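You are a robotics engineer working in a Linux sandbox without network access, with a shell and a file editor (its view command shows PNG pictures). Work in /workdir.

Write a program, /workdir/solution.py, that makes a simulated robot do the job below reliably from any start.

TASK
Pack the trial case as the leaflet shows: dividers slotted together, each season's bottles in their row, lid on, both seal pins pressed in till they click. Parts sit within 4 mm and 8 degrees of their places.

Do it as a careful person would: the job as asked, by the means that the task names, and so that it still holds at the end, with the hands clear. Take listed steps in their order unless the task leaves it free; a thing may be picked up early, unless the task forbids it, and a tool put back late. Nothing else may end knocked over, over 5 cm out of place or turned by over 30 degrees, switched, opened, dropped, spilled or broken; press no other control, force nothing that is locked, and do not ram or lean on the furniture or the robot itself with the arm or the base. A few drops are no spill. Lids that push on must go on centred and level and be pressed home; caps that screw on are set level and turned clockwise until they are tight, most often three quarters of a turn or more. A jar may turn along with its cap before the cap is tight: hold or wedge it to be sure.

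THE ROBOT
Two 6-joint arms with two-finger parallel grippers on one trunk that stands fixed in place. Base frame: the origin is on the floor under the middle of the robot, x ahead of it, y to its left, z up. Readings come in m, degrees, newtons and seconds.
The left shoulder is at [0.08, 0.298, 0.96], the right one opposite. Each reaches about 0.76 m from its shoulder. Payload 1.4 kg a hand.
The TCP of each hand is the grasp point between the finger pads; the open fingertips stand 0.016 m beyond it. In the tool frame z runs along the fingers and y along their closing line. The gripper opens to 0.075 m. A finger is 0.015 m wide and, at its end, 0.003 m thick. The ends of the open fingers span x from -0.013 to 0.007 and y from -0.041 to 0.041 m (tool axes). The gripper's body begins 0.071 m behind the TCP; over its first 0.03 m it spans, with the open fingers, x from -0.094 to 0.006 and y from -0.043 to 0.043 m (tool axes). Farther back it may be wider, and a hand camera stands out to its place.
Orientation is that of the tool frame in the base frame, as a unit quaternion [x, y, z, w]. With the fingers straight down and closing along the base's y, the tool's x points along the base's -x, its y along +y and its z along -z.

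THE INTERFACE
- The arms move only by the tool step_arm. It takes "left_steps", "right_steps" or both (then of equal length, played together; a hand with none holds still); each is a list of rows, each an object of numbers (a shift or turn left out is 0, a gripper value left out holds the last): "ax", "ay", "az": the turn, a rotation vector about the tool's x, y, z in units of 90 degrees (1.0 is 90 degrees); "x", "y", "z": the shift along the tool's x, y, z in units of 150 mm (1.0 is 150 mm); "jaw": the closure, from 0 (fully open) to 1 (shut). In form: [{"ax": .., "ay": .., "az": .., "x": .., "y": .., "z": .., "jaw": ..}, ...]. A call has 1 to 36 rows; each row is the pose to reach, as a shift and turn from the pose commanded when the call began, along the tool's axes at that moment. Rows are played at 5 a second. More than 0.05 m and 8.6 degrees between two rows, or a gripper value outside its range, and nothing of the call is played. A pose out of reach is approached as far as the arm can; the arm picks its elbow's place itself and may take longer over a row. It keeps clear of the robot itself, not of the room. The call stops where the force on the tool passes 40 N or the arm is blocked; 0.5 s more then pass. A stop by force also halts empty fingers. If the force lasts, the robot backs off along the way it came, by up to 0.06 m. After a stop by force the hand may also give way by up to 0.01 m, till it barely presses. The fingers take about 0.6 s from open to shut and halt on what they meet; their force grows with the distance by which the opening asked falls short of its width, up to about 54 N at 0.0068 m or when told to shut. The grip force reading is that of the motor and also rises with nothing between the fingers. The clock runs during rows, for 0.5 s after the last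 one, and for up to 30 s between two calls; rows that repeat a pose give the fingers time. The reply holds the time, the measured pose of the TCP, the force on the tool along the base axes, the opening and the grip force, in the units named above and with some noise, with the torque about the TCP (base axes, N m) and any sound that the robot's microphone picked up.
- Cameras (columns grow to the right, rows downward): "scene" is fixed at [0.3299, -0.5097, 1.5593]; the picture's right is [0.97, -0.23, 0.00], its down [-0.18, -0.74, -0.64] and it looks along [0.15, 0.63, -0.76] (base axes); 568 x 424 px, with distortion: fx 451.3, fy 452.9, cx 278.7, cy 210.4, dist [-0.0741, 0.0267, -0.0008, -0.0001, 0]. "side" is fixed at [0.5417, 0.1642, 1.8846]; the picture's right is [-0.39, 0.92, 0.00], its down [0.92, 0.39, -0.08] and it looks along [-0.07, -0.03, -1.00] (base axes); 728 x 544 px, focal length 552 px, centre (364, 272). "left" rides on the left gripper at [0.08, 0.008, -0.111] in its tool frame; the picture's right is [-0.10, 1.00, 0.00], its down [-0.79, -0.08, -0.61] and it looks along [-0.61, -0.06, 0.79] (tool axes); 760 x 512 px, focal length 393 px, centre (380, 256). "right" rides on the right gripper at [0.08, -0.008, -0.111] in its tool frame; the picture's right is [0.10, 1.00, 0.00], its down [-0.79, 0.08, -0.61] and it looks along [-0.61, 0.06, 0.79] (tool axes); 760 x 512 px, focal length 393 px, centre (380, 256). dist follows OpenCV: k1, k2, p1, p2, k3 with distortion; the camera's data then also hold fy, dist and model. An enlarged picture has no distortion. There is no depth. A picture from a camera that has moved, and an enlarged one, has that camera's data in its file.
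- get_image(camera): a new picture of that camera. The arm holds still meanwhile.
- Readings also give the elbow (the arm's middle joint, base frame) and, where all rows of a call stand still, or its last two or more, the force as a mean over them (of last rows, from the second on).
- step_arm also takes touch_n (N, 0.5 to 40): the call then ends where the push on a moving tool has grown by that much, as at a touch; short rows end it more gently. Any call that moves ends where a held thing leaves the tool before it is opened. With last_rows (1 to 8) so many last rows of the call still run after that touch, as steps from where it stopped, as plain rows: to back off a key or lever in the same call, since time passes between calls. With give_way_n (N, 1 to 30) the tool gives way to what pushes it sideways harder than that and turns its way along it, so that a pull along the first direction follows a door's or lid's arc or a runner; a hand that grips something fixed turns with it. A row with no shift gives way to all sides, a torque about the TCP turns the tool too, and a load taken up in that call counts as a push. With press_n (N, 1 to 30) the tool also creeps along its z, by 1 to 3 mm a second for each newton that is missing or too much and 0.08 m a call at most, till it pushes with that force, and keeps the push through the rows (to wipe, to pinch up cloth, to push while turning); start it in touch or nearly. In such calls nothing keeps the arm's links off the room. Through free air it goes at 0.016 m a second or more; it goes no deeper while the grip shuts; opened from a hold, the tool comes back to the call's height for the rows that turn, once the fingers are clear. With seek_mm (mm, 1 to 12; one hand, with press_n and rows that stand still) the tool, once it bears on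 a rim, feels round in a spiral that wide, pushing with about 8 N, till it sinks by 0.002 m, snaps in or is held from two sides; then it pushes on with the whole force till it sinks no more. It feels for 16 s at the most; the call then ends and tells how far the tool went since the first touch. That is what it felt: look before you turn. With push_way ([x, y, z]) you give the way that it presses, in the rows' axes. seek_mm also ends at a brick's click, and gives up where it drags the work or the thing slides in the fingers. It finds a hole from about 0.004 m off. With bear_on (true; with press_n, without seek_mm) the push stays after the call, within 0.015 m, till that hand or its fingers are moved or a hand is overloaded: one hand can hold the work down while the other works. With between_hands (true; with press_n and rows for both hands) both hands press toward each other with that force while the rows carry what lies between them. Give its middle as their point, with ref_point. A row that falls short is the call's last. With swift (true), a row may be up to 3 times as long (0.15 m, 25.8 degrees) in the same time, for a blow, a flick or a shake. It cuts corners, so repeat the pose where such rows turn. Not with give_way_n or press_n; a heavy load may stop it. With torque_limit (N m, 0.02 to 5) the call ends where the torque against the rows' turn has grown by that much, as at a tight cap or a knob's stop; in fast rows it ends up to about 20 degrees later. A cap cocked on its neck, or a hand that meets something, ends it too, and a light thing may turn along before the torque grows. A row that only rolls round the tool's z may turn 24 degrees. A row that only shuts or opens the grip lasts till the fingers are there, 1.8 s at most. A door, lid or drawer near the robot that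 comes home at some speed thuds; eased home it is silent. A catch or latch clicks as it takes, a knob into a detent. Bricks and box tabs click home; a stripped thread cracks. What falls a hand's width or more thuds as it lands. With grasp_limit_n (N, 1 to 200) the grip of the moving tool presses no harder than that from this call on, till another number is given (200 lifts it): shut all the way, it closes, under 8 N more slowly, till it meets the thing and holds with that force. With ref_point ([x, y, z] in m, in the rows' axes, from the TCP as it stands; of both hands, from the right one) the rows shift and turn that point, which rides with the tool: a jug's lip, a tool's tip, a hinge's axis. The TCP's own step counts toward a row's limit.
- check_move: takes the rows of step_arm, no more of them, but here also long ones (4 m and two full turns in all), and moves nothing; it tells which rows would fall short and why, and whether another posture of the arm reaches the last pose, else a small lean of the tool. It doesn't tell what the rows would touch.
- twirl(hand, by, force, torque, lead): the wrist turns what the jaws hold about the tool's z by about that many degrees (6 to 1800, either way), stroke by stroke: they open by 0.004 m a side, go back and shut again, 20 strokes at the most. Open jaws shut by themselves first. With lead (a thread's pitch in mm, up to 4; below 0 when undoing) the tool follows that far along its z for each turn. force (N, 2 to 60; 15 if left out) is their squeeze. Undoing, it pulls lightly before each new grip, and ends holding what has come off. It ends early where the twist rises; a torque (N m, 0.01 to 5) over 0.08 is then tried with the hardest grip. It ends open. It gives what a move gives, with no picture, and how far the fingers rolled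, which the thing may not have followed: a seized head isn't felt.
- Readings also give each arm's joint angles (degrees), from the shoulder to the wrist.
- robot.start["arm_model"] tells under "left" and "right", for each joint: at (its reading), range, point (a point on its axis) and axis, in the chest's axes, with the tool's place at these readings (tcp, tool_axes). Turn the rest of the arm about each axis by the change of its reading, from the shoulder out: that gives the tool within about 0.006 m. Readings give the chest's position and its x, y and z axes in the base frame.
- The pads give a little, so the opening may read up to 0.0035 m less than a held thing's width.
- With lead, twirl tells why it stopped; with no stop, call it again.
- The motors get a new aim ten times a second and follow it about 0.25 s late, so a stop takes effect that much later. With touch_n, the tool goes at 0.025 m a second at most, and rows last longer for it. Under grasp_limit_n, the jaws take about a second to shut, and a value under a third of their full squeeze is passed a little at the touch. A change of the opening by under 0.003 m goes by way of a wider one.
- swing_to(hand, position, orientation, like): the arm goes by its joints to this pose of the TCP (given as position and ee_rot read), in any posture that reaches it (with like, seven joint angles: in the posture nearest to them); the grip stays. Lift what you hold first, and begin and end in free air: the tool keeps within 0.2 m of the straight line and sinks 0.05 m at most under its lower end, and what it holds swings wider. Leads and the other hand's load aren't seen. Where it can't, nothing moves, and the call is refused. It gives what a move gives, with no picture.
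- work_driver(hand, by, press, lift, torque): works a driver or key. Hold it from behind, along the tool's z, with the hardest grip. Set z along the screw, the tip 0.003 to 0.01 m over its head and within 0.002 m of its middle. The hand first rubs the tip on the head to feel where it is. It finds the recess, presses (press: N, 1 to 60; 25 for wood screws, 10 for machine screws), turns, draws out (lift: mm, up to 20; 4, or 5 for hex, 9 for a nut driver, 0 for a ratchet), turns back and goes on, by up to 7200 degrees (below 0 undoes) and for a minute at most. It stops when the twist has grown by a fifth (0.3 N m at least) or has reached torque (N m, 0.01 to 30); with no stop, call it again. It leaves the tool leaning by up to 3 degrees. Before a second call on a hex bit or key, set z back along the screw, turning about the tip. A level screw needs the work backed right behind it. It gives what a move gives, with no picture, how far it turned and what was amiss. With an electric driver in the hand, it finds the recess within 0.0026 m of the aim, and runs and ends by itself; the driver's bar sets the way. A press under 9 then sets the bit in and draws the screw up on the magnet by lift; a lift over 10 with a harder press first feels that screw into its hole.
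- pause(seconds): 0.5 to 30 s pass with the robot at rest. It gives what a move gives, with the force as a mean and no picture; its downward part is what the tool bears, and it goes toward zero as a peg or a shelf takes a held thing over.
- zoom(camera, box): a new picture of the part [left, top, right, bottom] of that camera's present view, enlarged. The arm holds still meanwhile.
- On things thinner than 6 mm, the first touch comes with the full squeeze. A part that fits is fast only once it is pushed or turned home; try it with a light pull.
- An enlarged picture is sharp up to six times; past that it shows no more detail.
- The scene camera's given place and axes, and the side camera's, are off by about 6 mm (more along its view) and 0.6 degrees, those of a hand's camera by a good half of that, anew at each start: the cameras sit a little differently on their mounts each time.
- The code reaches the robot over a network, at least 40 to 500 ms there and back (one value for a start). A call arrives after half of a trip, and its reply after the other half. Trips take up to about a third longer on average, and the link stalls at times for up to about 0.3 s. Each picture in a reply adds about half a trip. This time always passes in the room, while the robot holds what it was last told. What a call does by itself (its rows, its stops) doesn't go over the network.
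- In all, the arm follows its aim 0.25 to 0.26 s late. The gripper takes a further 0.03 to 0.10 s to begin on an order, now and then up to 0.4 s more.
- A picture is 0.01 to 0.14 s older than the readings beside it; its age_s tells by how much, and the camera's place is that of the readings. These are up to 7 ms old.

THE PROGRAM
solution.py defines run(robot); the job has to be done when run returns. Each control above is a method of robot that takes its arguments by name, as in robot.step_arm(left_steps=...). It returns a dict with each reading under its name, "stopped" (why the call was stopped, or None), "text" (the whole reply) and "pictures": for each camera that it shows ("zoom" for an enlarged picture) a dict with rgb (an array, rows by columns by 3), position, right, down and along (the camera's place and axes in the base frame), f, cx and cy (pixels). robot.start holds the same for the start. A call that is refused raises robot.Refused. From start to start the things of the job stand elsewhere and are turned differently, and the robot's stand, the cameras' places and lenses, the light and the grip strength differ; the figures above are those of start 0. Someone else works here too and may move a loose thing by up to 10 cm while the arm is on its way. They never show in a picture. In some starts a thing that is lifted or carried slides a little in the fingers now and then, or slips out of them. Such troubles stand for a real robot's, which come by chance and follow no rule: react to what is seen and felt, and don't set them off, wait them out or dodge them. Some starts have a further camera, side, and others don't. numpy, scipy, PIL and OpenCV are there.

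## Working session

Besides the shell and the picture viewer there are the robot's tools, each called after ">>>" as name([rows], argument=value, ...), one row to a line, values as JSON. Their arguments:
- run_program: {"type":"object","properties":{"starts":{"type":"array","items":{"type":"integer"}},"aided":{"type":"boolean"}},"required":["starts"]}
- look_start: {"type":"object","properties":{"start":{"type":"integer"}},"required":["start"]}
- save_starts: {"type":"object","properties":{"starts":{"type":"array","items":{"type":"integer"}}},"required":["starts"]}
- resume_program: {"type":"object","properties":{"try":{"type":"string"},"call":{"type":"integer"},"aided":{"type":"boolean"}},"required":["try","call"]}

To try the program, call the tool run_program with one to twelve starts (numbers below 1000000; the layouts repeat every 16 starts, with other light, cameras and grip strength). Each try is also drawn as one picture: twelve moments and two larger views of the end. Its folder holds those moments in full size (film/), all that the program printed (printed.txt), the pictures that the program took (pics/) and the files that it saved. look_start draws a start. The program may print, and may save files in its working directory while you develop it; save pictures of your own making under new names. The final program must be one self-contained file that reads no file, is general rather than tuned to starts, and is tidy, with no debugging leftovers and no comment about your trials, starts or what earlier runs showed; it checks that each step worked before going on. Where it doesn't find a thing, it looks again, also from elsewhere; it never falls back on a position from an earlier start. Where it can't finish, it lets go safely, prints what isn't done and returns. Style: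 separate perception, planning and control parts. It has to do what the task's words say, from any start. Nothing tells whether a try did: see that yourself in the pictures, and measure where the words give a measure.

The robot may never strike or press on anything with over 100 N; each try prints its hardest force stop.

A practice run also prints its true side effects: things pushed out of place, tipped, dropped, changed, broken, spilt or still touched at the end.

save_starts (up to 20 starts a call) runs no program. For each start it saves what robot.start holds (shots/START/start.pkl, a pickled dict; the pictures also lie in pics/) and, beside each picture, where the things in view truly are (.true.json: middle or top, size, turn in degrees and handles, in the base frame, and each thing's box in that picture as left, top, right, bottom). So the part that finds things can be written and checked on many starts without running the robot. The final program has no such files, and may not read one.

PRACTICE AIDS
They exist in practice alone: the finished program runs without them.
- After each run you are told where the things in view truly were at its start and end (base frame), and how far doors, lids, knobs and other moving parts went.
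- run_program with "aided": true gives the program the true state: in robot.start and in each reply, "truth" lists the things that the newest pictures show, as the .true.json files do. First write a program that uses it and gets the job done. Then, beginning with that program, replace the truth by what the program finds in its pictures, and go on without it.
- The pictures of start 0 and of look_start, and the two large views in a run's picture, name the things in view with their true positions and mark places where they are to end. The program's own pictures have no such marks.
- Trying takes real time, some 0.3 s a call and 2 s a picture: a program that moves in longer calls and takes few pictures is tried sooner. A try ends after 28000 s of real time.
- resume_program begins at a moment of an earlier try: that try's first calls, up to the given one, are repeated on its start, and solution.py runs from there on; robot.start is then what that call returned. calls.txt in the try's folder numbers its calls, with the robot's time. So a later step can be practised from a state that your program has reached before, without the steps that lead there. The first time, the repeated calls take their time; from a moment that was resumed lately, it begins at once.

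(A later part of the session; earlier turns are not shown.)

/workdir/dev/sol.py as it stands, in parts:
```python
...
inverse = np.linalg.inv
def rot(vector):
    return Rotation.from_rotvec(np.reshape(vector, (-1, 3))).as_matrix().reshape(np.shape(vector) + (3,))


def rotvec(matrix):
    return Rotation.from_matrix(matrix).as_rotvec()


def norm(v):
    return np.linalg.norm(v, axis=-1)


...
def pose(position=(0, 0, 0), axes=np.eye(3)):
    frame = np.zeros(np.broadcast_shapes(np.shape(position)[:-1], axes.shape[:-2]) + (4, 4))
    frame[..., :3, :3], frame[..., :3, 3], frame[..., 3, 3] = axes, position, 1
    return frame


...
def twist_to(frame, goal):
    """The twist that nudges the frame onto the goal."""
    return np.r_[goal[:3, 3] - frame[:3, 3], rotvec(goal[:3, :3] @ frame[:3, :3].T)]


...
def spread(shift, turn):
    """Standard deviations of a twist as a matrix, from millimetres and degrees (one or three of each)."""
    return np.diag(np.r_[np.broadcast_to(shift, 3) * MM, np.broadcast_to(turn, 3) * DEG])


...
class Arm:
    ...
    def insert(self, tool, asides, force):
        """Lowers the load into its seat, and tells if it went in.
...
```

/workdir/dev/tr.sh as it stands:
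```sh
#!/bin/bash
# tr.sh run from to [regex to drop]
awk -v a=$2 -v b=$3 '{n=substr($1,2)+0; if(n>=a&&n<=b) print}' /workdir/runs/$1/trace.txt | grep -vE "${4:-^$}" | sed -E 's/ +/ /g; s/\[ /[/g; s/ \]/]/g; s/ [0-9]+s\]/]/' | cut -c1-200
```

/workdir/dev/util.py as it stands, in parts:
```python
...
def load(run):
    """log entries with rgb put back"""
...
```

```bash
cd /workdir && export OMP_NUM_THREADS=1 && cat > dev/drift.py <<'E'
import sys,glob,pickle,numpy as np
sys.path.insert(0,'dev')
from sol import *
np.set_printoptions(precision=1,suppress=True,linewidth=200)
allv=[]
for run in sorted(glob.glob('runs/'+sys.argv[1])):
    L=pickle.load(open(run+'/log.pkl','rb'))
    def rd(d,s): return pose(d[s+'_position'],Rotation.from_quat(d[s+'_ee_rot']).as_matrix())
    def cp(p): return pose(p['position'],rot(rotvec(np.column_stack([p[k] for k in('right','down','along')]))))
    st=L[0][2]; M={s:inverse(rd(st,s))@cp(st['pictures'][s]) for s in('left','right')}
    last=dict(st)
    for i,(n,k,d) in enumerate(L):
        if n=='get_image' and k['camera'] in M:
            s=k['camera']; T=cp(d['pictures'][s])@inverse(M[s]); tw=twist_to(rd(last,s),T)/np.diag(spread(1,1))
            allv.append(norm(tw[:3]))
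            if norm(tw[:3])>1.5: print(run,i,s,tw,d['pictures'][s].get('age_s'),[x for x in d if x!='pictures'][:6])
        else: last.update(d)
print(len(allv),np.percentile(allv,[50,90,99,100]))
E
python3 dev/drift.py '02[24]_*'; dev/tr.sh 022_start47 0 100000 | grep -n -A25 "PICK lid" | cut -c1-200 | head -60
```

```text
runs/022_start11 170 left [-1.5  0.7  0.2  0.  -0.1  0.1] 0.027 ['stopped', 'text', 'taken']
runs/022_start11 290 right [ 1.2  0.6  1.9  0.2 -0.2  0. ] 0.039 ['stopped', 'text', 'taken']
runs/022_start11 665 left [-0.6  0.7  1.4 -0.  -0.2  0.1] 0.035 ['stopped', 'text', 'taken']
runs/022_start37 252 right [ 1.8 -0.1 -0.3  0.   0.  -0. ] 0.051 ['stopped', 'text', 'taken']
runs/022_start37 521 left [ 1.6 -0.5  0.1  0.1  0.1  0.1] 0.039 ['stopped', 'text', 'taken']
runs/022_start37 535 left [ 1.4 -0.5  0.7 -0.   0.   0. ] 0.028 ['stopped', 'text', 'taken']
runs/022_start44 409 left [-0.4 -1.8 -0.1 -0.1  0.1 -0. ] 0.018 ['stopped', 'text', 'taken']
runs/022_start44 463 right [ 0.3 -1.6  0.2  0.   0.1  0.1] 0.041 ['stopped', 'text', 'taken']
runs/022_start44 475 right [ 0.4 -1.6  0.2  0.   0.1 -0. ] 0.05 ['stopped', 'text', 'taken']
runs/022_start45 188 right [ 1.3 -0.5 -0.5  0.1  0.1 -0. ] 0.045 ['stopped', 'text', 'taken']
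runs/022_start45 217 right [ 1.5 -0.3 -0.1  0.1 -0.1  0. ] 0.025 ['stopped', 'text', 'taken']
runs/022_start45 470 right [1.3 0.7 0.3 0.1 0.  0.1] 0.031 ['stopped', 'text', 'taken']
runs/022_start47 84 left [-0.7 -1.2 -0.7 -0.1 -0.1 -0.1] 0.112 ['stopped', 'text', 'taken']
runs/022_start47 252 right [ 1.6 -0.3 -0.3  0.  -0.  -0. ] 0.087 ['stopped', 'text', 'taken']
runs/022_start47 280 right [ 1.6  0.4 -0.   0.  -0.  -0.1] 0.086 ['stopped', 'text', 'taken']
runs/022_start47 331 right [ 1.7  0.1 -0.3  0.  -0.  -0.1] 0.1 ['stopped', 'text', 'taken']
runs/022_start47 357 right [ 1.7  0.2 -0.2  0.  -0.  -0. ] 0.096 ['stopped', 'text', 'taken']
runs/022_start47 382 right [ 1.5  1.   0.  -0.  -0.   0.1] 0.091 ['stopped', 'text', 'taken']
runs/022_start47 434 right [ 1.5 -0.1 -0.3  0.1 -0.  -0. ] 0.102 ['stopped', 'text', 'taken']
runs/022_start47 443 right [ 1.3  0.5 -0.7 -0.1 -0.  -0. ] 0.11 ['stopped', 'text', 'taken']
runs/022_start47 482 left [ 1.5  1.  -0.6  0.   0.   0.1] 0.111 ['stopped', 'text', 'taken']
runs/022_start47 527 left [ 0.5  1.5  0.3  0.  -0.   0. ] 0.087 ['stopped', 'text', 'taken']
runs/022_start7 20 right [ 0.7  1.9  0.5 -0.1  0.1  0.1] 0.122 ['stopped', 'text', 'taken']
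runs/022_start7 22 right [ 1.   1.9  0.4 -0.1  0.  -0. ] 0.105 ['stopped', 'text', 'taken']
runs/022_start7 26 right [ 0.8  1.3  0.  -0.   0.2  0.1] 0.134 ['stopped', 'text', 'taken']
runs/022_start7 62 left [ 0.1  1.5 -0.2  0.   0.1  0. ] 0.135 ['stopped', 'text', 'taken']
runs/022_start7 87 left [ 0.1  1.5 -0.3  0.1  0.  -0. ] 0.125 ['stopped', 'text', 'taken']
runs/022_start7 110 right [0.8 1.5 0.4 0.  0.1 0. ] 0.102 ['stopped', 'text', 'taken']
runs/022_start7 122 right [0.9 1.5 0.4 0.  0.1 0. ] 0.134 ['stopped', 'text', 'taken']
runs/022_start7 131 right [0.8 1.4 0.3 0.  0.1 0. ] 0.125 ['stopped', 'text', 'taken']
runs/022_start7 143 right [0.8 1.4 0.3 0.  0.1 0.1] 0.132 ['stopped', 'text', 'taken']
runs/022_start7 155 right [ 0.7  1.8  0.4 -0.1  0.1  0. ] 0.114 ['stopped', 'text', 'taken']
runs/022_start7 167 right [ 0.7  2.   0.4 -0.1  0.1  0.1] 0.103 ['stopped', 'text', 'taken']
runs/022_start7 178 right [ 0.9  1.6  0.5 -0.1  0.1  0.1] 0.126 ['stopped', 'text', 'taken']
runs/022_start7 191 right [ 0.9  1.6  0.5 -0.1  0.1  0.1] 0.106 ['stopped', 'text', 'taken']
runs/022_start7 204 right [ 1.1  1.7  0.3 -0.1  0.1  0. ] 0.105 ['stopped', 'text', 'taken']
runs/022_start7 216 right [ 1.   1.6  0.4 -0.1  0.1  0.1] 0.133 ['stopped', 'text', 'taken']
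runs/022_start7 227 right [0.7 1.8 0.7 0.  0.1 0.1] 0.113 ['stopped', 'text', 'taken']
runs/022_start7 239 right [ 0.7  1.9  0.7 -0.2  0.1 -0. ] 0.103 ['stopped', 'text', 'taken']
runs/022_start7 275 right [ 0.7  1.8  0.3 -0.1  0.1  0.1] 0.116 ['stopped', 'text', 'taken']
runs/022_start7 288 right [ 0.6  1.7  0.3 -0.1  0.1  0. ] 0.109 ['stopped', 'text', 'taken']
runs/022_start7 306 right [ 1.   1.5  0.3 -0.1 -0.1  0. ] 0.108 ['stopped', 'text', 'taken']
runs/022_start7 316 right [ 0.6  1.5  0.5 -0.1  0.1  0.1] 0.102 ['stopped', 'text', 'taken']
runs/022_start7 330 right [ 0.7  1.7  0.4 -0.1  0.1  0.1] 0.104 ['stopped', 'text', 'taken']
runs/022_start7 344 right [ 1.   1.2  0.2 -0.   0.2  0. ] 0.117 ['stopped', 'text', 'taken']
runs/022_start7 358 right [1.  1.3 0.1 0.  0.1 0.1] 0.128 ['stopped', 'text', 'taken']
runs/022_start7 362 left [-1.   0.4 -1.2  0.1  0.  -0.1] 0.135 ['stopped', 'text', 'taken']
runs/022_start7 369 right [ 0.7  2.1  0.4 -0.1  0.2  0.1] 0.104 ['stopped', 'text', 'taken']
runs/022_start7 383 right [ 0.7  2.2  0.5 -0.1  0.1  0. ] 0.116 ['stopped', 'text', 'taken']
runs/022_start7 413 right [1.1 1.  0.8 0.  0.1 0.1] 0.126 ['stopped', 'text', 'taken']
runs/022_start7 455 right [ 0.7  1.9  0.5 -0.1  0.1  0.1] 0.118 ['stopped', 'text', 'taken']
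runs/022_start7 467 right [ 0.7  1.8  0.6 -0.1  0.1  0.1] 0.103 ['stopped', 'text', 'taken']
runs/022_start7 540 right [ 1.   1.4  0.  -0.   0.2 -0. ] 0.126 ['stopped', 'text', 'taken']
runs/022_start7 553 right [ 1.   1.5 -0.  -0.   0.2 -0. ] 0.104 ['stopped', 'text', 'taken']
runs/022_start7 558 right [ 1.   1.5 -0.  -0.1  0.2 -0. ] 0.126 ['stopped', 'text', 'taken']
runs/022_start7 578 right [ 0.7  1.5  0.1 -0.1  0.1  0. ] 0.131 ['stopped', 'text', 'taken']
runs/022_start7 583 right [ 0.7  1.5  0.1 -0.1  0.1  0. ] 0.129 ['stopped', 'text', 'taken']
runs/022_start7 630 right [0.9 1.2 0.4 0.  0.1 0.1] 0.117 ['stopped', 'text', 'taken']
runs/022_start7 642 right [0.9 1.2 0.4 0.  0.2 0.1] 0.134 ['stopped', 'text', 'taken']
runs/022_start7 662 right [ 0.8  1.4  0.3 -0.1  0.1  0. ] 0.127 ['stopped', 'text', 'taken']
runs/022_start7 681 right [0.9 1.3 0.3 0.  0.2 0.1] 0.115 ['stopped', 'text', 'taken']
runs/022_start7 696 right [0.8 1.4 0.2 0.  0.2 0. ] 0.115 ['stopped', 'text', 'taken']
runs/022_start7 703 right [0.8 1.3 0.1 0.  0.2 0.1] 0.108 ['stopped', 'text', 'taken']
runs/022_start7 793 left [ 0.5  1.4 -0.4 -0.   0.  -0. ] 0.133 ['stopped', 'text', 'taken']
runs/024_start48 20 right [ 1.1  1.6  0.6 -0.  -0.1 -0. ] 0.051 ['stopped', 'text', 'taken']
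runs/024_start48 22 right [ 1.3  1.8  0.5 -0.  -0.  -0. ] 0.028 ['stopped', 'text', 'taken']
runs/024_start48 24 right [ 1.4  1.4  0.3 -0.1 -0.  -0.1] 0.03 ['stopped', 'text', 'taken']
runs/024_start48 26 right [ 1.5  1.2  0.2 -0.1  0.  -0.1] 0.042 ['stopped', 'text', 'taken']
runs/024_start48 61 right [ 1.1  1.8  0.3 -0.1 -0.1 -0. ] 0.042 ['stopped', 'text', 'taken']
runs/024_start48 74 right [ 1.1  1.9  0.2 -0.1 -0.  -0.1] 0.046 ['stopped', 'text', 'taken']
runs/024_start48 85 right [ 1.4  0.8  0.3 -0.1 -0.1 -0.1] 0.035 ['stopped', 'text', 'taken']
runs/024_start48 97 right [ 1.5  0.9  0.3  0.  -0.1 -0.1] 0.023 ['stopped', 'text', 'taken']
runs/024_start48 119 right [ 1.3  0.8  0.2 -0.  -0.  -0.1] 0.046 ['stopped', 'text', 'taken']
runs/024_start48 130 right [ 1.3  1.3 -0.  -0.1 -0.1 -0.1] 0.039 ['stopped', 'text', 'taken']
runs/024_start48 143 right [ 1.3  1.4 -0.   0.  -0.  -0. ] 0.036 ['stopped', 'text', 'taken']
runs/024_start48 153 right [ 1.3  1.3 -0.   0.  -0.  -0.1] 0.053 ['stopped', 'text', 'taken']
runs/024_start48 167 right [ 1.3  1.1  0.   0.  -0.1 -0.1] 0.043 ['stopped', 'text', 'taken']
runs/024_start48 178 right [ 1.1  1.7  0.  -0.  -0.  -0. ] 0.04 ['stopped', 'text', 'taken']
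runs/024_start48 190 right [ 1.3  1.7 -0.2 -0.1 -0.1 -0.1] 0.047 ['stopped', 'text', 'taken']
runs/024_start48 200 right [ 1.4  1.4  0.5 -0.  -0.  -0.1] 0.055 ['stopped', 'text', 'taken']
runs/024_start48 214 right [ 1.3  1.5  0.4 -0.  -0.  -0. ] 0.032 ['stopped', 'text', 'taken']
runs/024_start48 225 right [ 1.3  1.4  0.5 -0.2 -0.  -0.1] 0.03 ['stopped', 'text', 'taken']
runs/024_start48 237 right [ 1.2  1.4  0.5 -0.  -0.   0. ] 0.023 ['stopped', 'text', 'taken']
runs/024_start48 248 right [1.4 1.8 0.3 0.  0.  0. ] 0.045 ['stopped', 'text', 'taken']
runs/024_start48 261 right [1.4 1.9 0.3 0.  0.  0. ] 0.049 ['stopped', 'text', 'taken']
runs/024_start48 272 right [ 1.4  1.1  0.3  0.  -0.   0. ] 0.034 ['stopped', 'text', 'taken']
runs/024_start48 286 right [ 1.3  1.1  0.3 -0.  -0.1 -0.1] 0.037 ['stopped', 'text', 'taken']
runs/024_start48 297 right [ 1.3  1.9  0.3 -0.  -0.1 -0.1] 0.038 ['stopped', 'text', 'taken']
runs/024_start48 310 right [ 1.3  2.   0.3 -0.   0.  -0. ] 0.023 ['stopped', 'text', 'taken']
runs/024_start48 322 right [ 1.4  1.8  0.9  0.   0.  -0. ] 0.043 ['stopped', 'text', 'taken']
runs/024_start48 338 right [ 0.7  2.3  0.5 -0.1 -0.1  0. ] 0.026 ['stopped', 'text', 'taken']
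runs/024_start48 348 right [ 1.2  1.3  0.2 -0.  -0.  -0.1] 0.049 ['stopped', 'text', 'taken']
runs/024_start48 361 right [ 1.5  1.2  0.5 -0.   0.  -0. ] 0.05 ['stopped', 'text', 'taken']
runs/024_start48 372 right [ 1.1  1.8  0.4 -0.1  0.   0.1] 0.043 ['stopped', 'text', 'taken']
runs/024_start48 384 right [ 1.1  1.8  0.4  0.1 -0.   0. ] 0.055 ['stopped', 'text', 'taken']
runs/024_start48 388 right [ 1.7  0.8  0.5 -0.  -0.1 -0.1] 0.041 ['stopped', 'text', 'taken']
runs/024_start48 396 right [ 1.1  1.6  0.8  0.  -0.   0.1] 0.027 ['stopped', 'text', 'taken']
runs/024_start48 409 right [ 1.4  1.1  0.5 -0.1 -0.1 -0.1] 0.036 ['stopped', 'text', 'taken']
runs/024_start48 420 right [ 1.1  1.8  0.4  0.  -0.  -0.1] 0.025 ['stopped', 'text', 'taken']
runs/024_start48 432 right [ 1.   1.8  0.4 -0.1 -0.  -0. ] 0.051 ['stopped', 'text', 'taken']
runs/024_start48 445 right [ 1.4  0.9  0.1  0.   0.  -0. ] 0.026 ['stopped', 'text', 'taken']
runs/024_start48 459 right [ 1.5  0.9  0.   0.  -0.  -0. ] 0.023 ['stopped', 'text', 'taken']
runs/024_start48 462 right [ 1.5 -0.8  0.4  0.   0.  -0.2] 0.042 ['stopped', 'text', 'taken']
runs/024_start48 471 right [ 1.5  1.   0.3 -0.   0.   0. ] 0.04 ['stopped', 'text', 'taken']
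runs/024_start48 483 right [ 1.2  1.3  0.2  0.  -0.   0. ] 0.025 ['stopped', 'text', 'taken']
runs/024_start48 529 right [ 1.3  1.1  0.4 -0.1 -0.   0. ] 0.048 ['stopped', 'text', 'taken']
runs/024_start48 552 right [ 1.3  1.1  0.4 -0.1 -0.1 -0. ] 0.048 ['stopped', 'text', 'taken']
runs/024_start48 564 right [ 1.4  1.4  0.3 -0.1 -0.1 -0. ] 0.045 ['stopped', 'text', 'taken']
runs/024_start48 579 right [ 1.4  1.4  0.3 -0.1 -0.   0. ] 0.055 ['stopped', 'text', 'taken']
runs/024_start48 586 right [ 1.5  1.1  0.2 -0.  -0.  -0. ] 0.034 ['stopped', 'text', 'taken']
runs/024_start48 616 right [ 1.5  2.   0.2  0.  -0.   0. ] 0.054 ['stopped', 'text', 'taken']
runs/024_start48 631 right [ 1.6  2.   0.3  0.  -0.   0. ] 0.037 ['stopped', 'text', 'taken']
runs/024_start48 638 right [1.5 2.1 0.2 0.  0.  0. ] 0.05 ['stopped', 'text', 'taken']
runs/024_start48 643 right [ 1.2  2.   0.3 -0.1 -0.1 -0.1] 0.042 ['stopped', 'text', 'taken']
runs/024_start48 655 right [ 0.9  1.6  0.5 -0.1 -0.  -0.1] 0.029 ['stopped', 'text', 'taken']
runs/024_start49 54 left [-1.6 -0.4 -0.3  0.   0.1  0.1] 0.032 ['stopped', 'text', 'taken']
runs/024_start49 102 left [-1.4 -0.4 -0.3 -0.   0.1  0.1] 0.042 ['stopped', 'text', 'taken']
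runs/024_start49 124 left [-1.4 -0.4  0.  -0.1  0.   0.1] 0.05 ['stopped', 'text', 'taken']
runs/024_start49 419 right [-0.  -2.2 -0.  -0.1  0.   0.1] 0.046 ['stopped', 'text', 'taken']
runs/024_start52 5 left [ 0.8  1.7 -0.3 -0.  -0.1 -0. ] 0.031 ['stopped', 'text', 'taken']
runs/024_start52 20 right [ 0.8  2.5  0.2 -0.1 -0.2  0.1] 0.028 ['stopped', 'text', 'taken']
runs/024_start52 22 right [ 1.   1.7  0.3 -0.2 -0.   0.1] 0.052 ['stopped', 'text', 'taken']
runs/024_start52 24 right [ 1.5  1.7  0.3 -0.1 -0.   0.1] 0.046 ['stopped', 'text', 'taken']
runs/024_start52 26 right [ 1.6  1.2  0.6 -0.1  0.   0.1] 0.044 ['stopped', 'text', 'taken']
runs/024_start52 62 right [ 1.3  1.2  0.7 -0.1  0.1  0.1] 0.033 ['stopped', 'text', 'taken']
runs/024_start52 63 left [ 0.3  1.6 -0.1  0.  -0.2 -0.1] 0.039 ['stopped', 'text', 'taken']
runs/024_start52 74 right [ 1.3  1.2  0.7 -0.1  0.1  0.1] 0.033 ['stopped', 'text', 'taken']
runs/024_start52 75 left [ 0.2  1.9 -0.3  0.  -0.2 -0. ] 0.04 ['stopped', 'text', 'taken']
runs/024_start52 84 right [ 1.3  1.   1.  -0.1  0.   0.1] 0.051 ['stopped', 'text', 'taken']
runs/024_start52 85 left [ 0.   1.9 -0.1  0.  -0.2 -0. ] 0.023 ['stopped', 'text', 'taken']
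runs/024_start52 96 right [ 1.3  0.9  1.1 -0.2  0.1  0. ] 0.038 ['stopped', 'text', 'taken']
runs/024_start52 97 left [ 0.1  1.6 -0.2  0.1 -0.1 -0.1] 0.031 ['stopped', 'text', 'taken']
runs/024_start52 106 right [ 1.1  2.6  0.6 -0.2 -0.1  0. ] 0.031 ['stopped', 'text', 'taken']
runs/024_start52 118 right [ 1.1  2.5  0.6 -0.1 -0.1  0.1] 0.032 ['stopped', 'text', 'taken']
runs/024_start52 128 right [ 1.1  2.5  0.6 -0.1 -0.1 -0.1] 0.03 ['stopped', 'text', 'taken']
runs/024_start52 140 right [ 1.1  2.5  0.6 -0.1 -0.1 -0. ] 0.033 ['stopped', 'text', 'taken']
runs/024_start52 143 left [ 1.5 -0.2 -0.5 -0.   0.  -0.1] 0.024 ['stopped', 'text', 'taken']
runs/024_start52 150 right [ 0.8  2.4  0.4 -0.2 -0.1 -0.1] 0.05 ['stopped', 'text', 'taken']
runs/024_start52 166 right [ 0.9  2.4  0.5 -0.2 -0.1 -0.1] 0.048 ['stopped', 'text', 'taken']
runs/024_start52 177 right [ 1.6  1.5  0.8 -0.2 -0.   0. ] 0.037 ['stopped', 'text', 'taken']
runs/024_start52 189 right [ 1.6  1.5  0.7 -0.2 -0.   0. ] 0.054 ['stopped', 'text', 'taken']
runs/024_start52 200 right [ 1.4  1.9  0.5 -0.2 -0.   0.1] 0.034 ['stopped', 'text', 'taken']
runs/024_start52 214 right [ 1.4  1.8  0.5 -0.2 -0.   0.1] 0.04 ['stopped', 'text', 'taken']
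runs/024_start52 225 right [ 1.3  2.3  0.4 -0.3 -0.   0. ] 0.031 ['stopped', 'text', 'taken']
runs/024_start52 237 right [ 1.3  2.3  0.3 -0.2 -0.1  0. ] 0.025 ['stopped', 'text', 'taken']
runs/024_start52 250 right [ 1.6  1.   0.7 -0.1 -0.   0.1] 0.054 ['stopped', 'text', 'taken']
runs/024_start52 263 right [ 1.5  1.   0.7 -0.1  0.1  0.1] 0.032 ['stopped', 'text', 'taken']
runs/024_start52 264 left [-0.4  1.6 -0.9 -0.   0.  -0. ] 0.051 ['stopped', 'text', 'taken']
runs/024_start52 266 right [ 1.5  0.5  1.  -0.1  0.1  0.1] 0.037 ['stopped', 'text', 'taken']
runs/024_start52 275 right [ 1.5  1.5  1.  -0.1  0.1  0. ] 0.043 ['stopped', 'text', 'taken']
runs/024_start52 293 right [ 1.5  1.   1.  -0.1  0.  -0. ] 0.05 ['stopped', 'text', 'taken']
runs/024_start52 295 right [-1.4 -0.5  0.6  0.1 -0.   0.1] 0.038 ['stopped', 'text', 'taken']
runs/024_start52 303 right [ 1.4  1.1  0.8 -0.1 -0.  -0. ] 0.057 ['stopped', 'text', 'taken']
runs/024_start52 318 right [ 1.7  1.2  0.9 -0.1  0.   0.1] 0.048 ['stopped', 'text', 'taken']
runs/024_start52 328 right [ 1.4  0.9  0.7 -0.1  0.1  0.1] 0.035 ['stopped', 'text', 'taken']
runs/024_start52 341 right [ 1.3  0.9  0.7 -0.1  0.   0. ] 0.03 ['stopped', 'text', 'taken']
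runs/024_start52 354 right [ 1.7  1.4  0.5 -0.1  0.   0.1] 0.038 ['stopped', 'text', 'taken']
runs/024_start52 368 right [ 1.4  1.2  0.6 -0.2  0.   0.1] 0.054 ['stopped', 'text', 'taken']
runs/024_start52 379 right [ 1.4  1.   0.3 -0.2  0.   0. ] 0.027 ['stopped', 'text', 'taken']
runs/024_start52 394 right [ 1.4  1.   0.2 -0.1  0.   0.1] 0.041 ['stopped', 'text', 'taken']
runs/024_start52 406 right [ 1.3  1.   0.4 -0.1  0.   0.1] 0.044 ['stopped', 'text', 'taken']
runs/024_start52 418 right [ 1.3  1.   0.4 -0.1  0.1  0.1] 0.032 ['stopped', 'text', 'taken']
runs/024_start52 430 right [ 1.2  0.7  0.6 -0.1  0.1  0.1] 0.05 ['stopped', 'text', 'taken']
runs/024_start52 447 right [ 1.4  0.4  0.8 -0.   0.   0.1] 0.052 ['stopped', 'text', 'taken']
runs/024_start52 456 right [ 1.4  1.   0.6 -0.1  0.1  0. ] 0.053 ['stopped', 'text', 'taken']
runs/024_start52 470 right [ 1.6  1.2  0.7 -0.1  0.   0.1] 0.026 ['stopped', 'text', 'taken']
runs/024_start52 484 right [ 1.4  0.6  0.4 -0.1  0.1  0. ] 0.053 ['stopped', 'text', 'taken']
runs/024_start52 485 left [ 0.   1.6 -0.7 -0.  -0.2  0. ] 0.04 ['stopped', 'text', 'taken']
runs/024_start52 497 right [ 1.4  0.5  0.4 -0.   0.   0. ] 0.051 ['stopped', 'text', 'taken']
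runs/024_start52 498 left [ 0.1  1.5 -0.4 -0.  -0.1 -0. ] 0.034 ['stopped', 'text', 'taken']
runs/024_start52 509 right [ 1.5  1.3  0.8 -0.2 -0.   0. ] 0.024 ['stopped', 'text', 'taken']
runs/024_start52 523 right [ 1.5  1.2  0.8 -0.2  0.1  0.1] 0.038 ['stopped', 'text', 'taken']
runs/024_start52 529 left [ 1.5 -0.4 -0.8 -0.2  0.  -0. ] 0.053 ['stopped', 'text', 'taken']
runs/024_start52 530 right [ 1.3  1.2  0.8 -0.1  0.1 -0. ] 0.04 ['stopped', 'text', 'taken']
runs/024_start52 553 right [ 1.5  2.   0.5 -0.1 -0.1  0. ] 0.053 ['stopped', 'text', 'taken']
runs/024_start52 562 right [ 0.9  2.   0.4 -0.2 -0.1  0. ] 0.053 ['stopped', 'text', 'taken']
runs/024_start52 575 right [ 1.9  1.5  0.5 -0.1 -0.1 -0. ] 0.04 ['stopped', 'text', 'taken']
runs/024_start52 582 right [ 1.1  2.3  0.5 -0.1 -0.   0.1] 0.037 ['stopped', 'text', 'taken']
runs/024_start52 587 right [ 0.7  2.4  0.3 -0.2 -0.  -0. ] 0.041 ['stopped', 'text', 'taken']
runs/024_start52 599 right [ 0.3  3.2  1.1 -0.1 -0.1  0.1] 0.034 ['stopped', 'text', 'taken']
runs/024_start54 20 right [-1.5  0.4  0.6  0.  -0.1 -0. ] 0.025 ['stopped', 'text', 'taken']
runs/024_start54 164 left [ 0.4  0.9  1.3 -0.1  0.   0.1] 0.026 ['stopped', 'text', 'taken']
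runs/024_start54 280 right [ 1.2  0.2  0.9 -0.  -0.   0. ] 0.026 ['stopped', 'text', 'taken']
runs/024_start54 601 right [-0.8  1.2  0.4 -0.  -0.1  0. ] 0.05 ['stopped', 'text', 'taken']
runs/024_start57 20 right [ 1.5  1.3 -0.1 -0.2 -0.2 -0. ] 0.13 ['stopped', 'text', 'taken']
runs/024_start57 22 right [ 1.3  1.5 -0.2 -0.1 -0.2 -0.1] 0.11 ['stopped', 'text', 'taken']
runs/024_start57 24 right [ 1.5  0.7  0.  -0.1 -0.  -0. ] 0.113 ['stopped', 'text', 'taken']
runs/024_start57 28 right [ 1.5  0.9 -0.1 -0.1 -0.1 -0.1] 0.123 ['stopped', 'text', 'taken']
runs/024_start57 78 left [ 1.6 -0.1 -0.2 -0.1 -0.2 -0.1] 0.124 ['stopped', 'text', 'taken']
runs/024_start57 101 left [ 1.7 -0.1  0.  -0.1 -0.1 -0.1] 0.113 ['stopped', 'text', 'taken']
runs/024_start57 111 right [ 1.5  0.5  0.2  0.  -0.1 -0. ] 0.132 ['stopped', 'text', 'taken']
runs/024_start57 112 left [-0.   1.5 -0.6  0.1  0.   0. ] 0.097 ['stopped', 'text', 'taken']
runs/024_start57 134 right [ 1.5  0.5  0.3 -0.  -0.  -0.1] 0.128 ['stopped', 'text', 'taken']
runs/024_start57 137 left [ 1.6 -0.2 -0.4 -0.1 -0.1 -0.2] 0.1 ['stopped', 'text', 'taken']
runs/024_start57 148 right [ 1.4  1.3 -0.1 -0.1 -0.   0. ] 0.118 ['stopped', 'text', 'taken']
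runs/024_start57 162 right [ 1.4  1.2 -0.1 -0.1 -0.1  0. ] 0.11 ['stopped', 'text', 'taken']
runs/024_start57 165 left [ 1.7 -0.6 -0.2 -0.1 -0.1 -0.2] 0.128 ['stopped', 'text', 'taken']
runs/024_start57 171 right [ 1.5  1.2 -0.1 -0.1 -0.1  0. ] 0.134 ['stopped', 'text', 'taken']
runs/024_start57 183 right [ 1.5  1.2 -0.3 -0.  -0.1  0. ] 0.101 ['stopped', 'text', 'taken']
runs/024_start57 186 left [ 1.6 -0.4 -0.2 -0.1 -0.2 -0. ] 0.119 ['stopped', 'text', 'taken']
runs/024_start57 193 right [ 1.7  1.6 -0.  -0.1 -0.1  0. ] 0.102 ['stopped', 'text', 'taken']
runs/024_start57 206 right [ 1.7  1.6 -0.1 -0.1 -0.   0. ] 0.101 ['stopped', 'text', 'taken']
runs/024_start57 217 right [ 1.5  0.9 -0.  -0.  -0.  -0.1] 0.124 ['stopped', 'text', 'taken']
runs/024_start57 229 right [ 1.5  1.   0.  -0.  -0.1  0.1] 0.123 ['stopped', 'text', 'taken']
runs/024_start57 233 left [-0.4  0.8 -1.2  0.2  0.1 -0.3] 0.112 ['stopped', 'text', 'taken']
runs/024_start57 241 right [ 1.6  1.4 -0.3  0.  -0.1 -0. ] 0.131 ['stopped', 'text', 'taken']
runs/024_start57 255 right [ 1.6  1.4 -0.2  0.  -0.1 -0. ] 0.134 ['stopped', 'text', 'taken']
runs/024_start57 266 right [ 1.4  1.  -0.5 -0.1 -0.  -0. ] 0.108 ['stopped', 'text', 'taken']
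runs/024_start57 279 right [ 1.3  1.  -0.5 -0.1 -0.  -0. ] 0.127 ['stopped', 'text', 'taken']
runs/024_start57 295 right [ 1.5  1.2  0.1 -0.  -0.  -0.1] 0.101 ['stopped', 'text', 'taken']
runs/024_start57 308 right [ 1.4  1.3  0.  -0.  -0.1 -0.1] 0.11 ['stopped', 'text', 'taken']
runs/024_start57 320 right [ 1.6  1.2  0.3 -0.  -0.1 -0.1] 0.105 ['stopped', 'text', 'taken']
runs/024_start57 335 right [ 2.   1.1  0.6  0.  -0.  -0.1] 0.119 ['stopped', 'text', 'taken']
runs/024_start57 347 right [ 1.6  0.8  0.1 -0.  -0.1 -0.1] 0.106 ['stopped', 'text', 'taken']
runs/024_start57 361 right [ 1.4  0.9  0.2 -0.  -0.  -0. ] 0.132 ['stopped', 'text', 'taken']
runs/024_start57 372 right [ 1.7  1.2  0.  -0.  -0.1 -0.1] 0.117 ['stopped', 'text', 'taken']
runs/024_start57 384 right [ 1.7  1.2  0.  -0.  -0.1 -0.1] 0.109 ['stopped', 'text', 'taken']
runs/024_start57 400 right [ 1.7  1.1  0.5 -0.1 -0.  -0.1] 0.134 ['stopped', 'text', 'taken']
runs/024_start57 416 right [ 2.   0.8  0.2 -0.1  0.  -0.1] 0.133 ['stopped', 'text', 'taken']
runs/024_start57 426 right [ 1.7  0.8  0.6 -0.1 -0.1 -0.1] 0.122 ['stopped', 'text', 'taken']
runs/024_start57 440 right [ 1.8  0.5  0.2 -0.1 -0.1 -0.1] 0.13 ['stopped', 'text', 'taken']
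runs/024_start57 450 right [ 1.3  1.4 -0.2 -0.1 -0.1  0. ] 0.118 ['stopped', 'text', 'taken']
runs/024_start57 463 right [ 1.2  1.4 -0.1 -0.1 -0.1  0. ] 0.124 ['stopped', 'text', 'taken']
runs/024_start57 475 right [ 1.6  0.8 -0.  -0.1 -0.  -0. ] 0.107 ['stopped', 'text', 'taken']
runs/024_start57 490 right [ 1.6  0.8  0.1 -0.  -0.1 -0.1] 0.106 ['stopped', 'text', 'taken']
runs/024_start57 502 right [ 1.4  0.9  0.1 -0.  -0.  -0.1] 0.108 ['stopped', 'text', 'taken']
runs/024_start57 515 right [ 1.4  0.9 -0.2 -0.1 -0.1 -0.1] 0.132 ['stopped', 'text', 'taken']
runs/024_start57 517 left [ 0.3 -1.  -2.1  0.   0.1 -0.1] 0.125 ['stopped', 'text', 'taken']
runs/024_start57 553 left [ 1.6 -0.2 -0.   0.  -0.2 -0. ] 0.113 ['stopped', 'text', 'taken']
runs/024_start57 554 right [ 1.7  0.7 -0.  -0.  -0.1 -0. ] 0.127 ['stopped', 'text', 'taken']
runs/024_start57 567 left [ 1.7 -0.3  0.4 -0.1 -0.2 -0.1] 0.103 ['stopped', 'text', 'taken']
runs/024_start57 568 right [ 1.8  0.7 -0.  -0.  -0.  -0.1] 0.11 ['stopped', 'text', 'taken']
runs/024_start57 574 left [ 1.5 -0.2  0.1 -0.1 -0.1 -0.1] 0.119 ['stopped', 'text', 'taken']
runs/024_start57 575 right [ 1.7  0.7 -0.1 -0.  -0.  -0.1] 0.115 ['stopped', 'text', 'taken']
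runs/024_start57 579 left [ 1.6 -0.   0.1  0.  -0.2 -0. ] 0.112 ['stopped', 'text', 'taken']
runs/024_start57 593 left [ 1.7  0.   0.1 -0.  -0.2 -0.1] 0.118 ['stopped', 'text', 'taken']
runs/024_start57 597 left [ 2.1  0.1  0.1 -0.2 -0.2 -0.1] 0.101 ['stopped', 'text', 'taken']
runs/024_start57 606 right [ 1.5  0.9 -0.1 -0.1 -0.1 -0. ] 0.133 ['stopped', 'text', 'taken']
runs/024_start57 620 right [ 1.4  0.8 -0.2 -0.1 -0.1 -0. ] 0.133 ['stopped', 'text', 'taken']
runs/024_start57 627 right [ 1.5  0.9 -0.1 -0.1 -0.  -0. ] 0.122 ['stopped', 'text', 'taken']
runs/024_start57 632 right [ 1.6  1.3  0.1 -0.1 -0.2 -0.1] 0.108 ['stopped', 'text', 'taken']
runs/024_start57 641 right [ 1.7  0.5  0.1 -0.  -0.  -0. ] 0.133 ['stopped', 'text', 'taken']
runs/024_start57 653 right [ 1.7 -0.  -0.3 -0.1  0.1 -0.1] 0.127 ['stopped', 'text', 'taken']
runs/024_start57 660 right [ 1.4  0.8  0.3 -0.1 -0.1 -0.1] 0.11 ['stopped', 'text', 'taken']
runs/024_start57 665 right [ 1.8  1.4 -0.  -0.  -0.1 -0.1] 0.125 ['stopped', 'text', 'taken']
runs/024_start57 676 right [ 1.5  1.3 -0.3 -0.  -0.1 -0. ] 0.12 ['stopped', 'text', 'taken']
runs/024_start62 20 right [ 0.2  1.7  0.9  0.2  0.1 -0. ] 0.027 ['stopped', 'text', 'taken']
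runs/024_start62 22 right [ 1.   1.   1.4  0.2 -0.1 -0.2] 0.02 ['stopped', 'text', 'taken']
runs/024_start62 24 right [ 0.6  1.6  0.6  0.2 -0.  -0.1] 0.04 ['stopped', 'text', 'taken']
runs/024_start62 26 right [ 0.5  1.2  1.   0.1  0.1 -0.1] 0.017 ['stopped', 'text', 'taken']
runs/024_start62 109 right [ 0.3  1.7  0.9  0.2  0.1 -0.1] 0.043 ['stopped', 'text', 'taken']
runs/024_start62 121 right [ 0.2  1.7  1.   0.1  0.1 -0.1] 0.021 ['stopped', 'text', 'taken']
runs/024_start62 130 right [ 0.2  1.7  0.9  0.1  0.1 -0.1] 0.03 ['stopped', 'text', 'taken']
runs/024_start62 142 right [0.3 1.7 0.9 0.2 0.1 0. ] 0.034 ['stopped', 'text', 'taken']
runs/024_start62 152 right [ 0.3  1.9  1.   0.1  0.1 -0.1] 0.022 ['stopped', 'text', 'taken']
runs/024_start62 165 right [ 0.2  1.9  1.   0.1  0.1 -0.1] 0.026 ['stopped', 'text', 'taken']
runs/024_start62 175 right [ 0.7  1.4  0.8  0.2 -0.  -0.1] 0.02 ['stopped', 'text', 'taken']
runs/024_start62 187 right [ 0.6  1.6  0.8  0.2 -0.  -0.1] 0.02 ['stopped', 'text', 'taken']
runs/024_start62 215 right [ 0.6  1.5  0.7  0.2 -0.  -0.1] 0.046 ['stopped', 'text', 'taken']
runs/024_start62 228 right [0.5 1.4 0.7 0.1 0.1 0. ] 0.026 ['stopped', 'text', 'taken']
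runs/024_start62 263 right [ 0.3  1.7  0.9  0.2  0.2 -0.1] 0.035 ['stopped', 'text', 'taken']
runs/024_start62 276 right [ 0.2  1.7  1.   0.2  0.1 -0.1] 0.027 ['stopped', 'text', 'taken']
runs/024_start62 287 right [ 0.5  1.2  0.7  0.2  0.1 -0.1] 0.017 ['stopped', 'text', 'taken']
runs/024_start62 301 right [ 0.5  1.3  0.8  0.2  0.1 -0.1] 0.018 ['stopped', 'text', 'taken']
runs/024_start62 316 right [ 0.3  1.8  0.9  0.2  0.1 -0.1] 0.037 ['stopped', 'text', 'taken']
runs/024_start62 328 right [ 0.2  1.9  0.9  0.2  0.1 -0.1] 0.044 ['stopped', 'text', 'taken']
runs/024_start62 354 right [ 0.8  1.2  1.3  0.1  0.1 -0.1] 0.019 ['stopped', 'text', 'taken']
runs/024_start62 383 right [ 0.5  1.6  0.7  0.2  0.  -0.1] 0.03 ['stopped', 'text', 'taken']
runs/024_start62 399 right [ 0.4  1.5  1.   0.2  0.  -0.1] 0.025 ['stopped', 'text', 'taken']
runs/024_start62 418 right [-0.3  1.8  0.5  0.2  0.1 -0.1] 0.032 ['stopped', 'text', 'taken']
runs/024_start62 428 right [ 0.   1.8  0.9  0.3  0.1 -0.1] 0.023 ['stopped', 'text', 'taken']
runs/024_start62 442 right [ 0.1  1.8  0.9  0.2  0.1 -0. ] 0.031 ['stopped', 'text', 'taken']
runs/024_start62 455 right [ 0.6  0.9  1.1  0.2  0.  -0.1] 0.046 ['stopped', 'text', 'taken']
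runs/024_start62 471 right [ 0.9  1.1  1.2  0.1  0.  -0.1] 0.04 ['stopped', 'text', 'taken']
runs/024_start62 481 right [ 0.2  1.6  0.9  0.2  0.1 -0.1] 0.041 ['stopped', 'text', 'taken']
runs/024_start62 496 right [ 0.2  1.6  0.9  0.2  0.1 -0.1] 0.044 ['stopped', 'text', 'taken']
runs/024_start62 527 right [ 0.9  0.5  1.2  0.2  0.  -0. ] 0.045 ['stopped', 'text', 'taken']
runs/024_start62 536 right [ 0.8  0.7  1.2  0.1  0.  -0.1] 0.023 ['stopped', 'text', 'taken']
runs/024_start62 558 right [ 0.8  1.   1.4  0.2 -0.  -0.1] 0.026 ['stopped', 'text', 'taken']
runs/024_start62 641 right [ 0.7  1.4  0.7  0.2  0.  -0.1] 0.016 ['stopped', 'text', 'taken']
runs/024_start62 671 right [ 0.6  1.4  0.6  0.2  0.  -0.1] 0.015 ['stopped', 'text', 'taken']
runs/024_start62 678 right [ 0.7  1.4  0.6  0.2  0.  -0.2] 0.037 ['stopped', 'text', 'taken']
runs/024_start62 706 right [0.5 1.5 1.  0.2 0.  0. ] 0.027 ['stopped', 'text', 'taken']
runs/024_start62 719 right [ 0.5  1.4  1.3  0.3  0.1 -0. ] 0.037 ['stopped', 'text', 'taken']
runs/024_start62 726 right [ 0.5  1.6  0.7  0.1  0.1 -0.2] 0.046 ['stopped', 'text', 'taken']
runs/024_start62 731 right [ 0.5  1.3  0.7  0.1  0.1 -0.1] 0.043 ['stopped', 'text', 'taken']
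runs/024_start62 745 right [ 0.6  1.5  1.4  0.1  0.  -0.1] 0.016 ['stopped', 'text', 'taken']
1729 [0.9 1.8 2.5 3.4]
716:[576] PICK lid None left 8.0 [240.5 355.5 0.] h9 t65 -> [0. 0. 53.8] h-89 t65 
717-[578] cam left [0. 0. 0. 0. 0. 0.] sup 0.00 n 0
718-[578] fit 106 locate lid [-4.1 6.4 -10.9 0. 1.1 2.9] sup 0.75 n 130 at [235.9 362. -10.9 0.9 0.9 86.3]
719-[578] SIGHT grasp lid [236.6 362. -9.5 0.6 0.6 86.2]
720-[579] go hover left miss [-0.8 -1.5 -5.6 -0.4 0.6 -0.3] lag [1.7 -0.6 3.5] F [-5.1 -1.6 0.7] 
721-[580] rock left
722-[580] go hovered left miss [0.6 -0.9 2.4 -0.1 -0.1 -0.2] F [0.3 -0.2 -0.3]
723-[581] go settle left miss [2.2 1.5 6.5 -0. -0.6 -0.] lag [2.9 0.7 8.4] F [9. 2.2 -1.5] 
724-[582] go settle left miss [2.6 0.6 5.4 0.5 -1.3 0.4] lag [5.7 1.4 13.3] F [-0.3 0. 0.5] 
725-[583] go settle left miss [1.9 0.6 5.2 0.6 -0.9 -0.2] lag [7.8 2. 18.2] F [-1.7 -0.6 1.1] 
726-[584] go settle left miss [3. 0.8 5. 0.5 -0.7 -0.1] lag [10.9 2.8 23.] F [0.1 0.4 1.9] 
727-[585] go settle left miss [3. 1. 4.9 0.4 -1.1 0.] lag [14.1 3.8 27.6] F [0.2 0.2 2.5] 
728-[586] fingers 0.0 17.8 55.4
729-[591] cam right [-0.1 0.3 0.1 0. 0. 0.2] sup 0.87 n 278
730-[592] cam left [0. 0. 0. 0. 0. 0.] sup 0.00 n 0
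731-[592] fit 107 locate lid [-10.2 2.3 2.6 -0.1 -0.2 1.5] sup 0.90 n 250 at [6. -3.3 127.9 -3.1 -0.6 179.7]
732-[592] fit 108 locate lid [0.5 0.9 1. 0.7 -0.2 -1.] sup 0.78 n 40 at [5.1 -4.2 127. -1.1 -0.2 179.5]
733-[592] SIGHT measure_hold lid [5.3 -3.5 127.4 -2. -0.4 179.7]
734-[593] go hover left miss [-0.8 -2.5 -1.5 -0.1 0.2 -0.1] lag [-1.2 2.6 -8.4] F [5.1 1.7 0.] 
735-[594] rock left
736-[594] go hovered left miss [0.4 0.3 1.2 0.2 -0.2 -0.1] F [-0.3 0.6 -1.7]
737-[595] go hover left miss [-0.9 0.1 3.4 0.2 -0.2 0.2] lag [-2.3 2.8 -5.] F [-2.2 -0.4 -1.2] 
738-[596] rock left
739-[596] go hovered left miss [-0.2 -0. 0.6 0.2 -0.1 -0.2] F [0.3 0.5 -2.2]
740-[597] go lower left miss [0.6 0.3 3.5 0.1 -0.3 0.] lag [-1.9 2.7 -5.2] F [1.1 1.9 -0.3] 
741-[598] go lower left miss [0.2 0.1 -0.8 -0. 0.1 0.1] lag [-1.9 2.9 -6.1] F [-1.5 0.5 -1.5] 
```

```bash
cd /workdir && export OMP_NUM_THREADS=1 && ls runs/024_start48 runs/024_start48/film; ls runs/024_start48/pics | head -8; ls tmp | head -50; cat dev/rv.py; cat dev/sum.sh; cat dev/lw.sh
```

```text
runs/024_start48:
calls.txt
film
film.png
log.pkl
marks.pkl
pics
printed.txt
solution.py
trace.txt

runs/024_start48/film:
00_0s.png
01_39s.png
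02_91s.png
03_160s.png
04_231s.png
05_358s.png
06_500s.png
07_768s.png
08_901s.png
09_1014s.png
10_1199s.png
11_1315s.png
000_left.json
000_left.png
000_right.json
000_right.png
000_scene.json
000_scene.png
000_side.json
000_side.png
a.png
a0.png
a1.png
b.png
cat.py
m0.png
m1.png
m2.png
m3.png
mont.py
o0
o0.txt
o1
o1.txt
p1.py
p2.py
p3.py
"""rebuilds views of a run from its marks: job_at(run,call), view_at(run,call)"""
from ba import *
import sol, io, zlib, types, functools, re
np.set_printoptions(precision=1,suppress=True,linewidth=220)
@functools.cache
def opened(run):
    run=glob.glob('/workdir/runs/'+run)[0]; return load(run),pickle.load(open(run+'/marks.pkl','rb'))[0],open(run+'/trace.txt').read()
def job_at(run,call):
    log,M,_=opened(run); n,b=max((m for m in M.values() if m[0]<=call),key=lambda m:m[0])
    class Q(pickle.Unpickler):
        def persistent_load(s,k): return None if k=='ROBOT' else getattr(sol,k)
    job=Q(io.BytesIO(zlib.decompress(b))).load()
    for i in range(n,call+1): job.arms[0].readings.update({k:v for k,v in log[i][2].items() if k!='pictures'})
    return job
def view_at(run,call,job=None):
    log=opened(run)[0]; job=job or job_at(run,call); (cam,p),=log[call][2]['pictures'].items()
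    for i in range(max(call-4,0),call+1): job.arms[0].readings.update({k:v for k,v in log[i][2].items() if k!='pictures'})
    arm=job.arms[cam=='right']; v=View(rgb(p)); v.reading,v.opening=arm.reading,arm.opening; return job,arm,arm.placed(v)
def calls(run,pat): return [int(m[1]) for m in re.finditer(r'\[(\d+) \d+s\] '+pat,opened(run)[2])]
#!/bin/bash
for d in /workdir/runs/$1; do echo "== $(basename $d) $(grep -c 'LOWER [4-9]\.\|LOWER [1-9][0-9]' $d/trace.txt) catches, $(grep -c 'SIGHT.*NO$' $d/trace.txt) no-sights, $(grep -c 'SOUND.*snap' $d/trace.txt) snaps"; grep -E "MISHAP|STOP|SLID|SOUND|Error" $d/trace.txt | grep -v "SOUND snap\|held thing left" | sed -E 's/ +/ /g; s/ [0-9]+s\]/]/' | cut -c1-130; done
#!/bin/bash
for d in /workdir/runs/$1; do echo $(basename $d) $(awk '/PICK/{k=$4; if(k=="pin"||k=="long"||k=="lid") printf "| %s ", substr(k,1,2)} /LOWER/&&(k=="pin"||k=="long"||k=="lid"){printf "%.1f/%.0f ",$4,$6}' $d/trace.txt); done
```

```bash
cd /workdir && python3 - <<'E'
import glob,cv2,numpy as np
fs=sorted(glob.glob('runs/02[24]_*/pics/000_scene.png'))
ims=[cv2.imread(f) for f in fs]
print([i.shape for i in ims][:3])
ims=[cv2.resize(i,(426,318),interpolation=cv2.INTER_AREA) for i in ims]
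cv2.imwrite('tmp/a.png',np.vstack([np.hstack(ims[i:i+4]) for i in range(0,12,4)]))
E
```

```text
[(424, 568, 3), (424, 568, 3), (424, 568, 3)]
```

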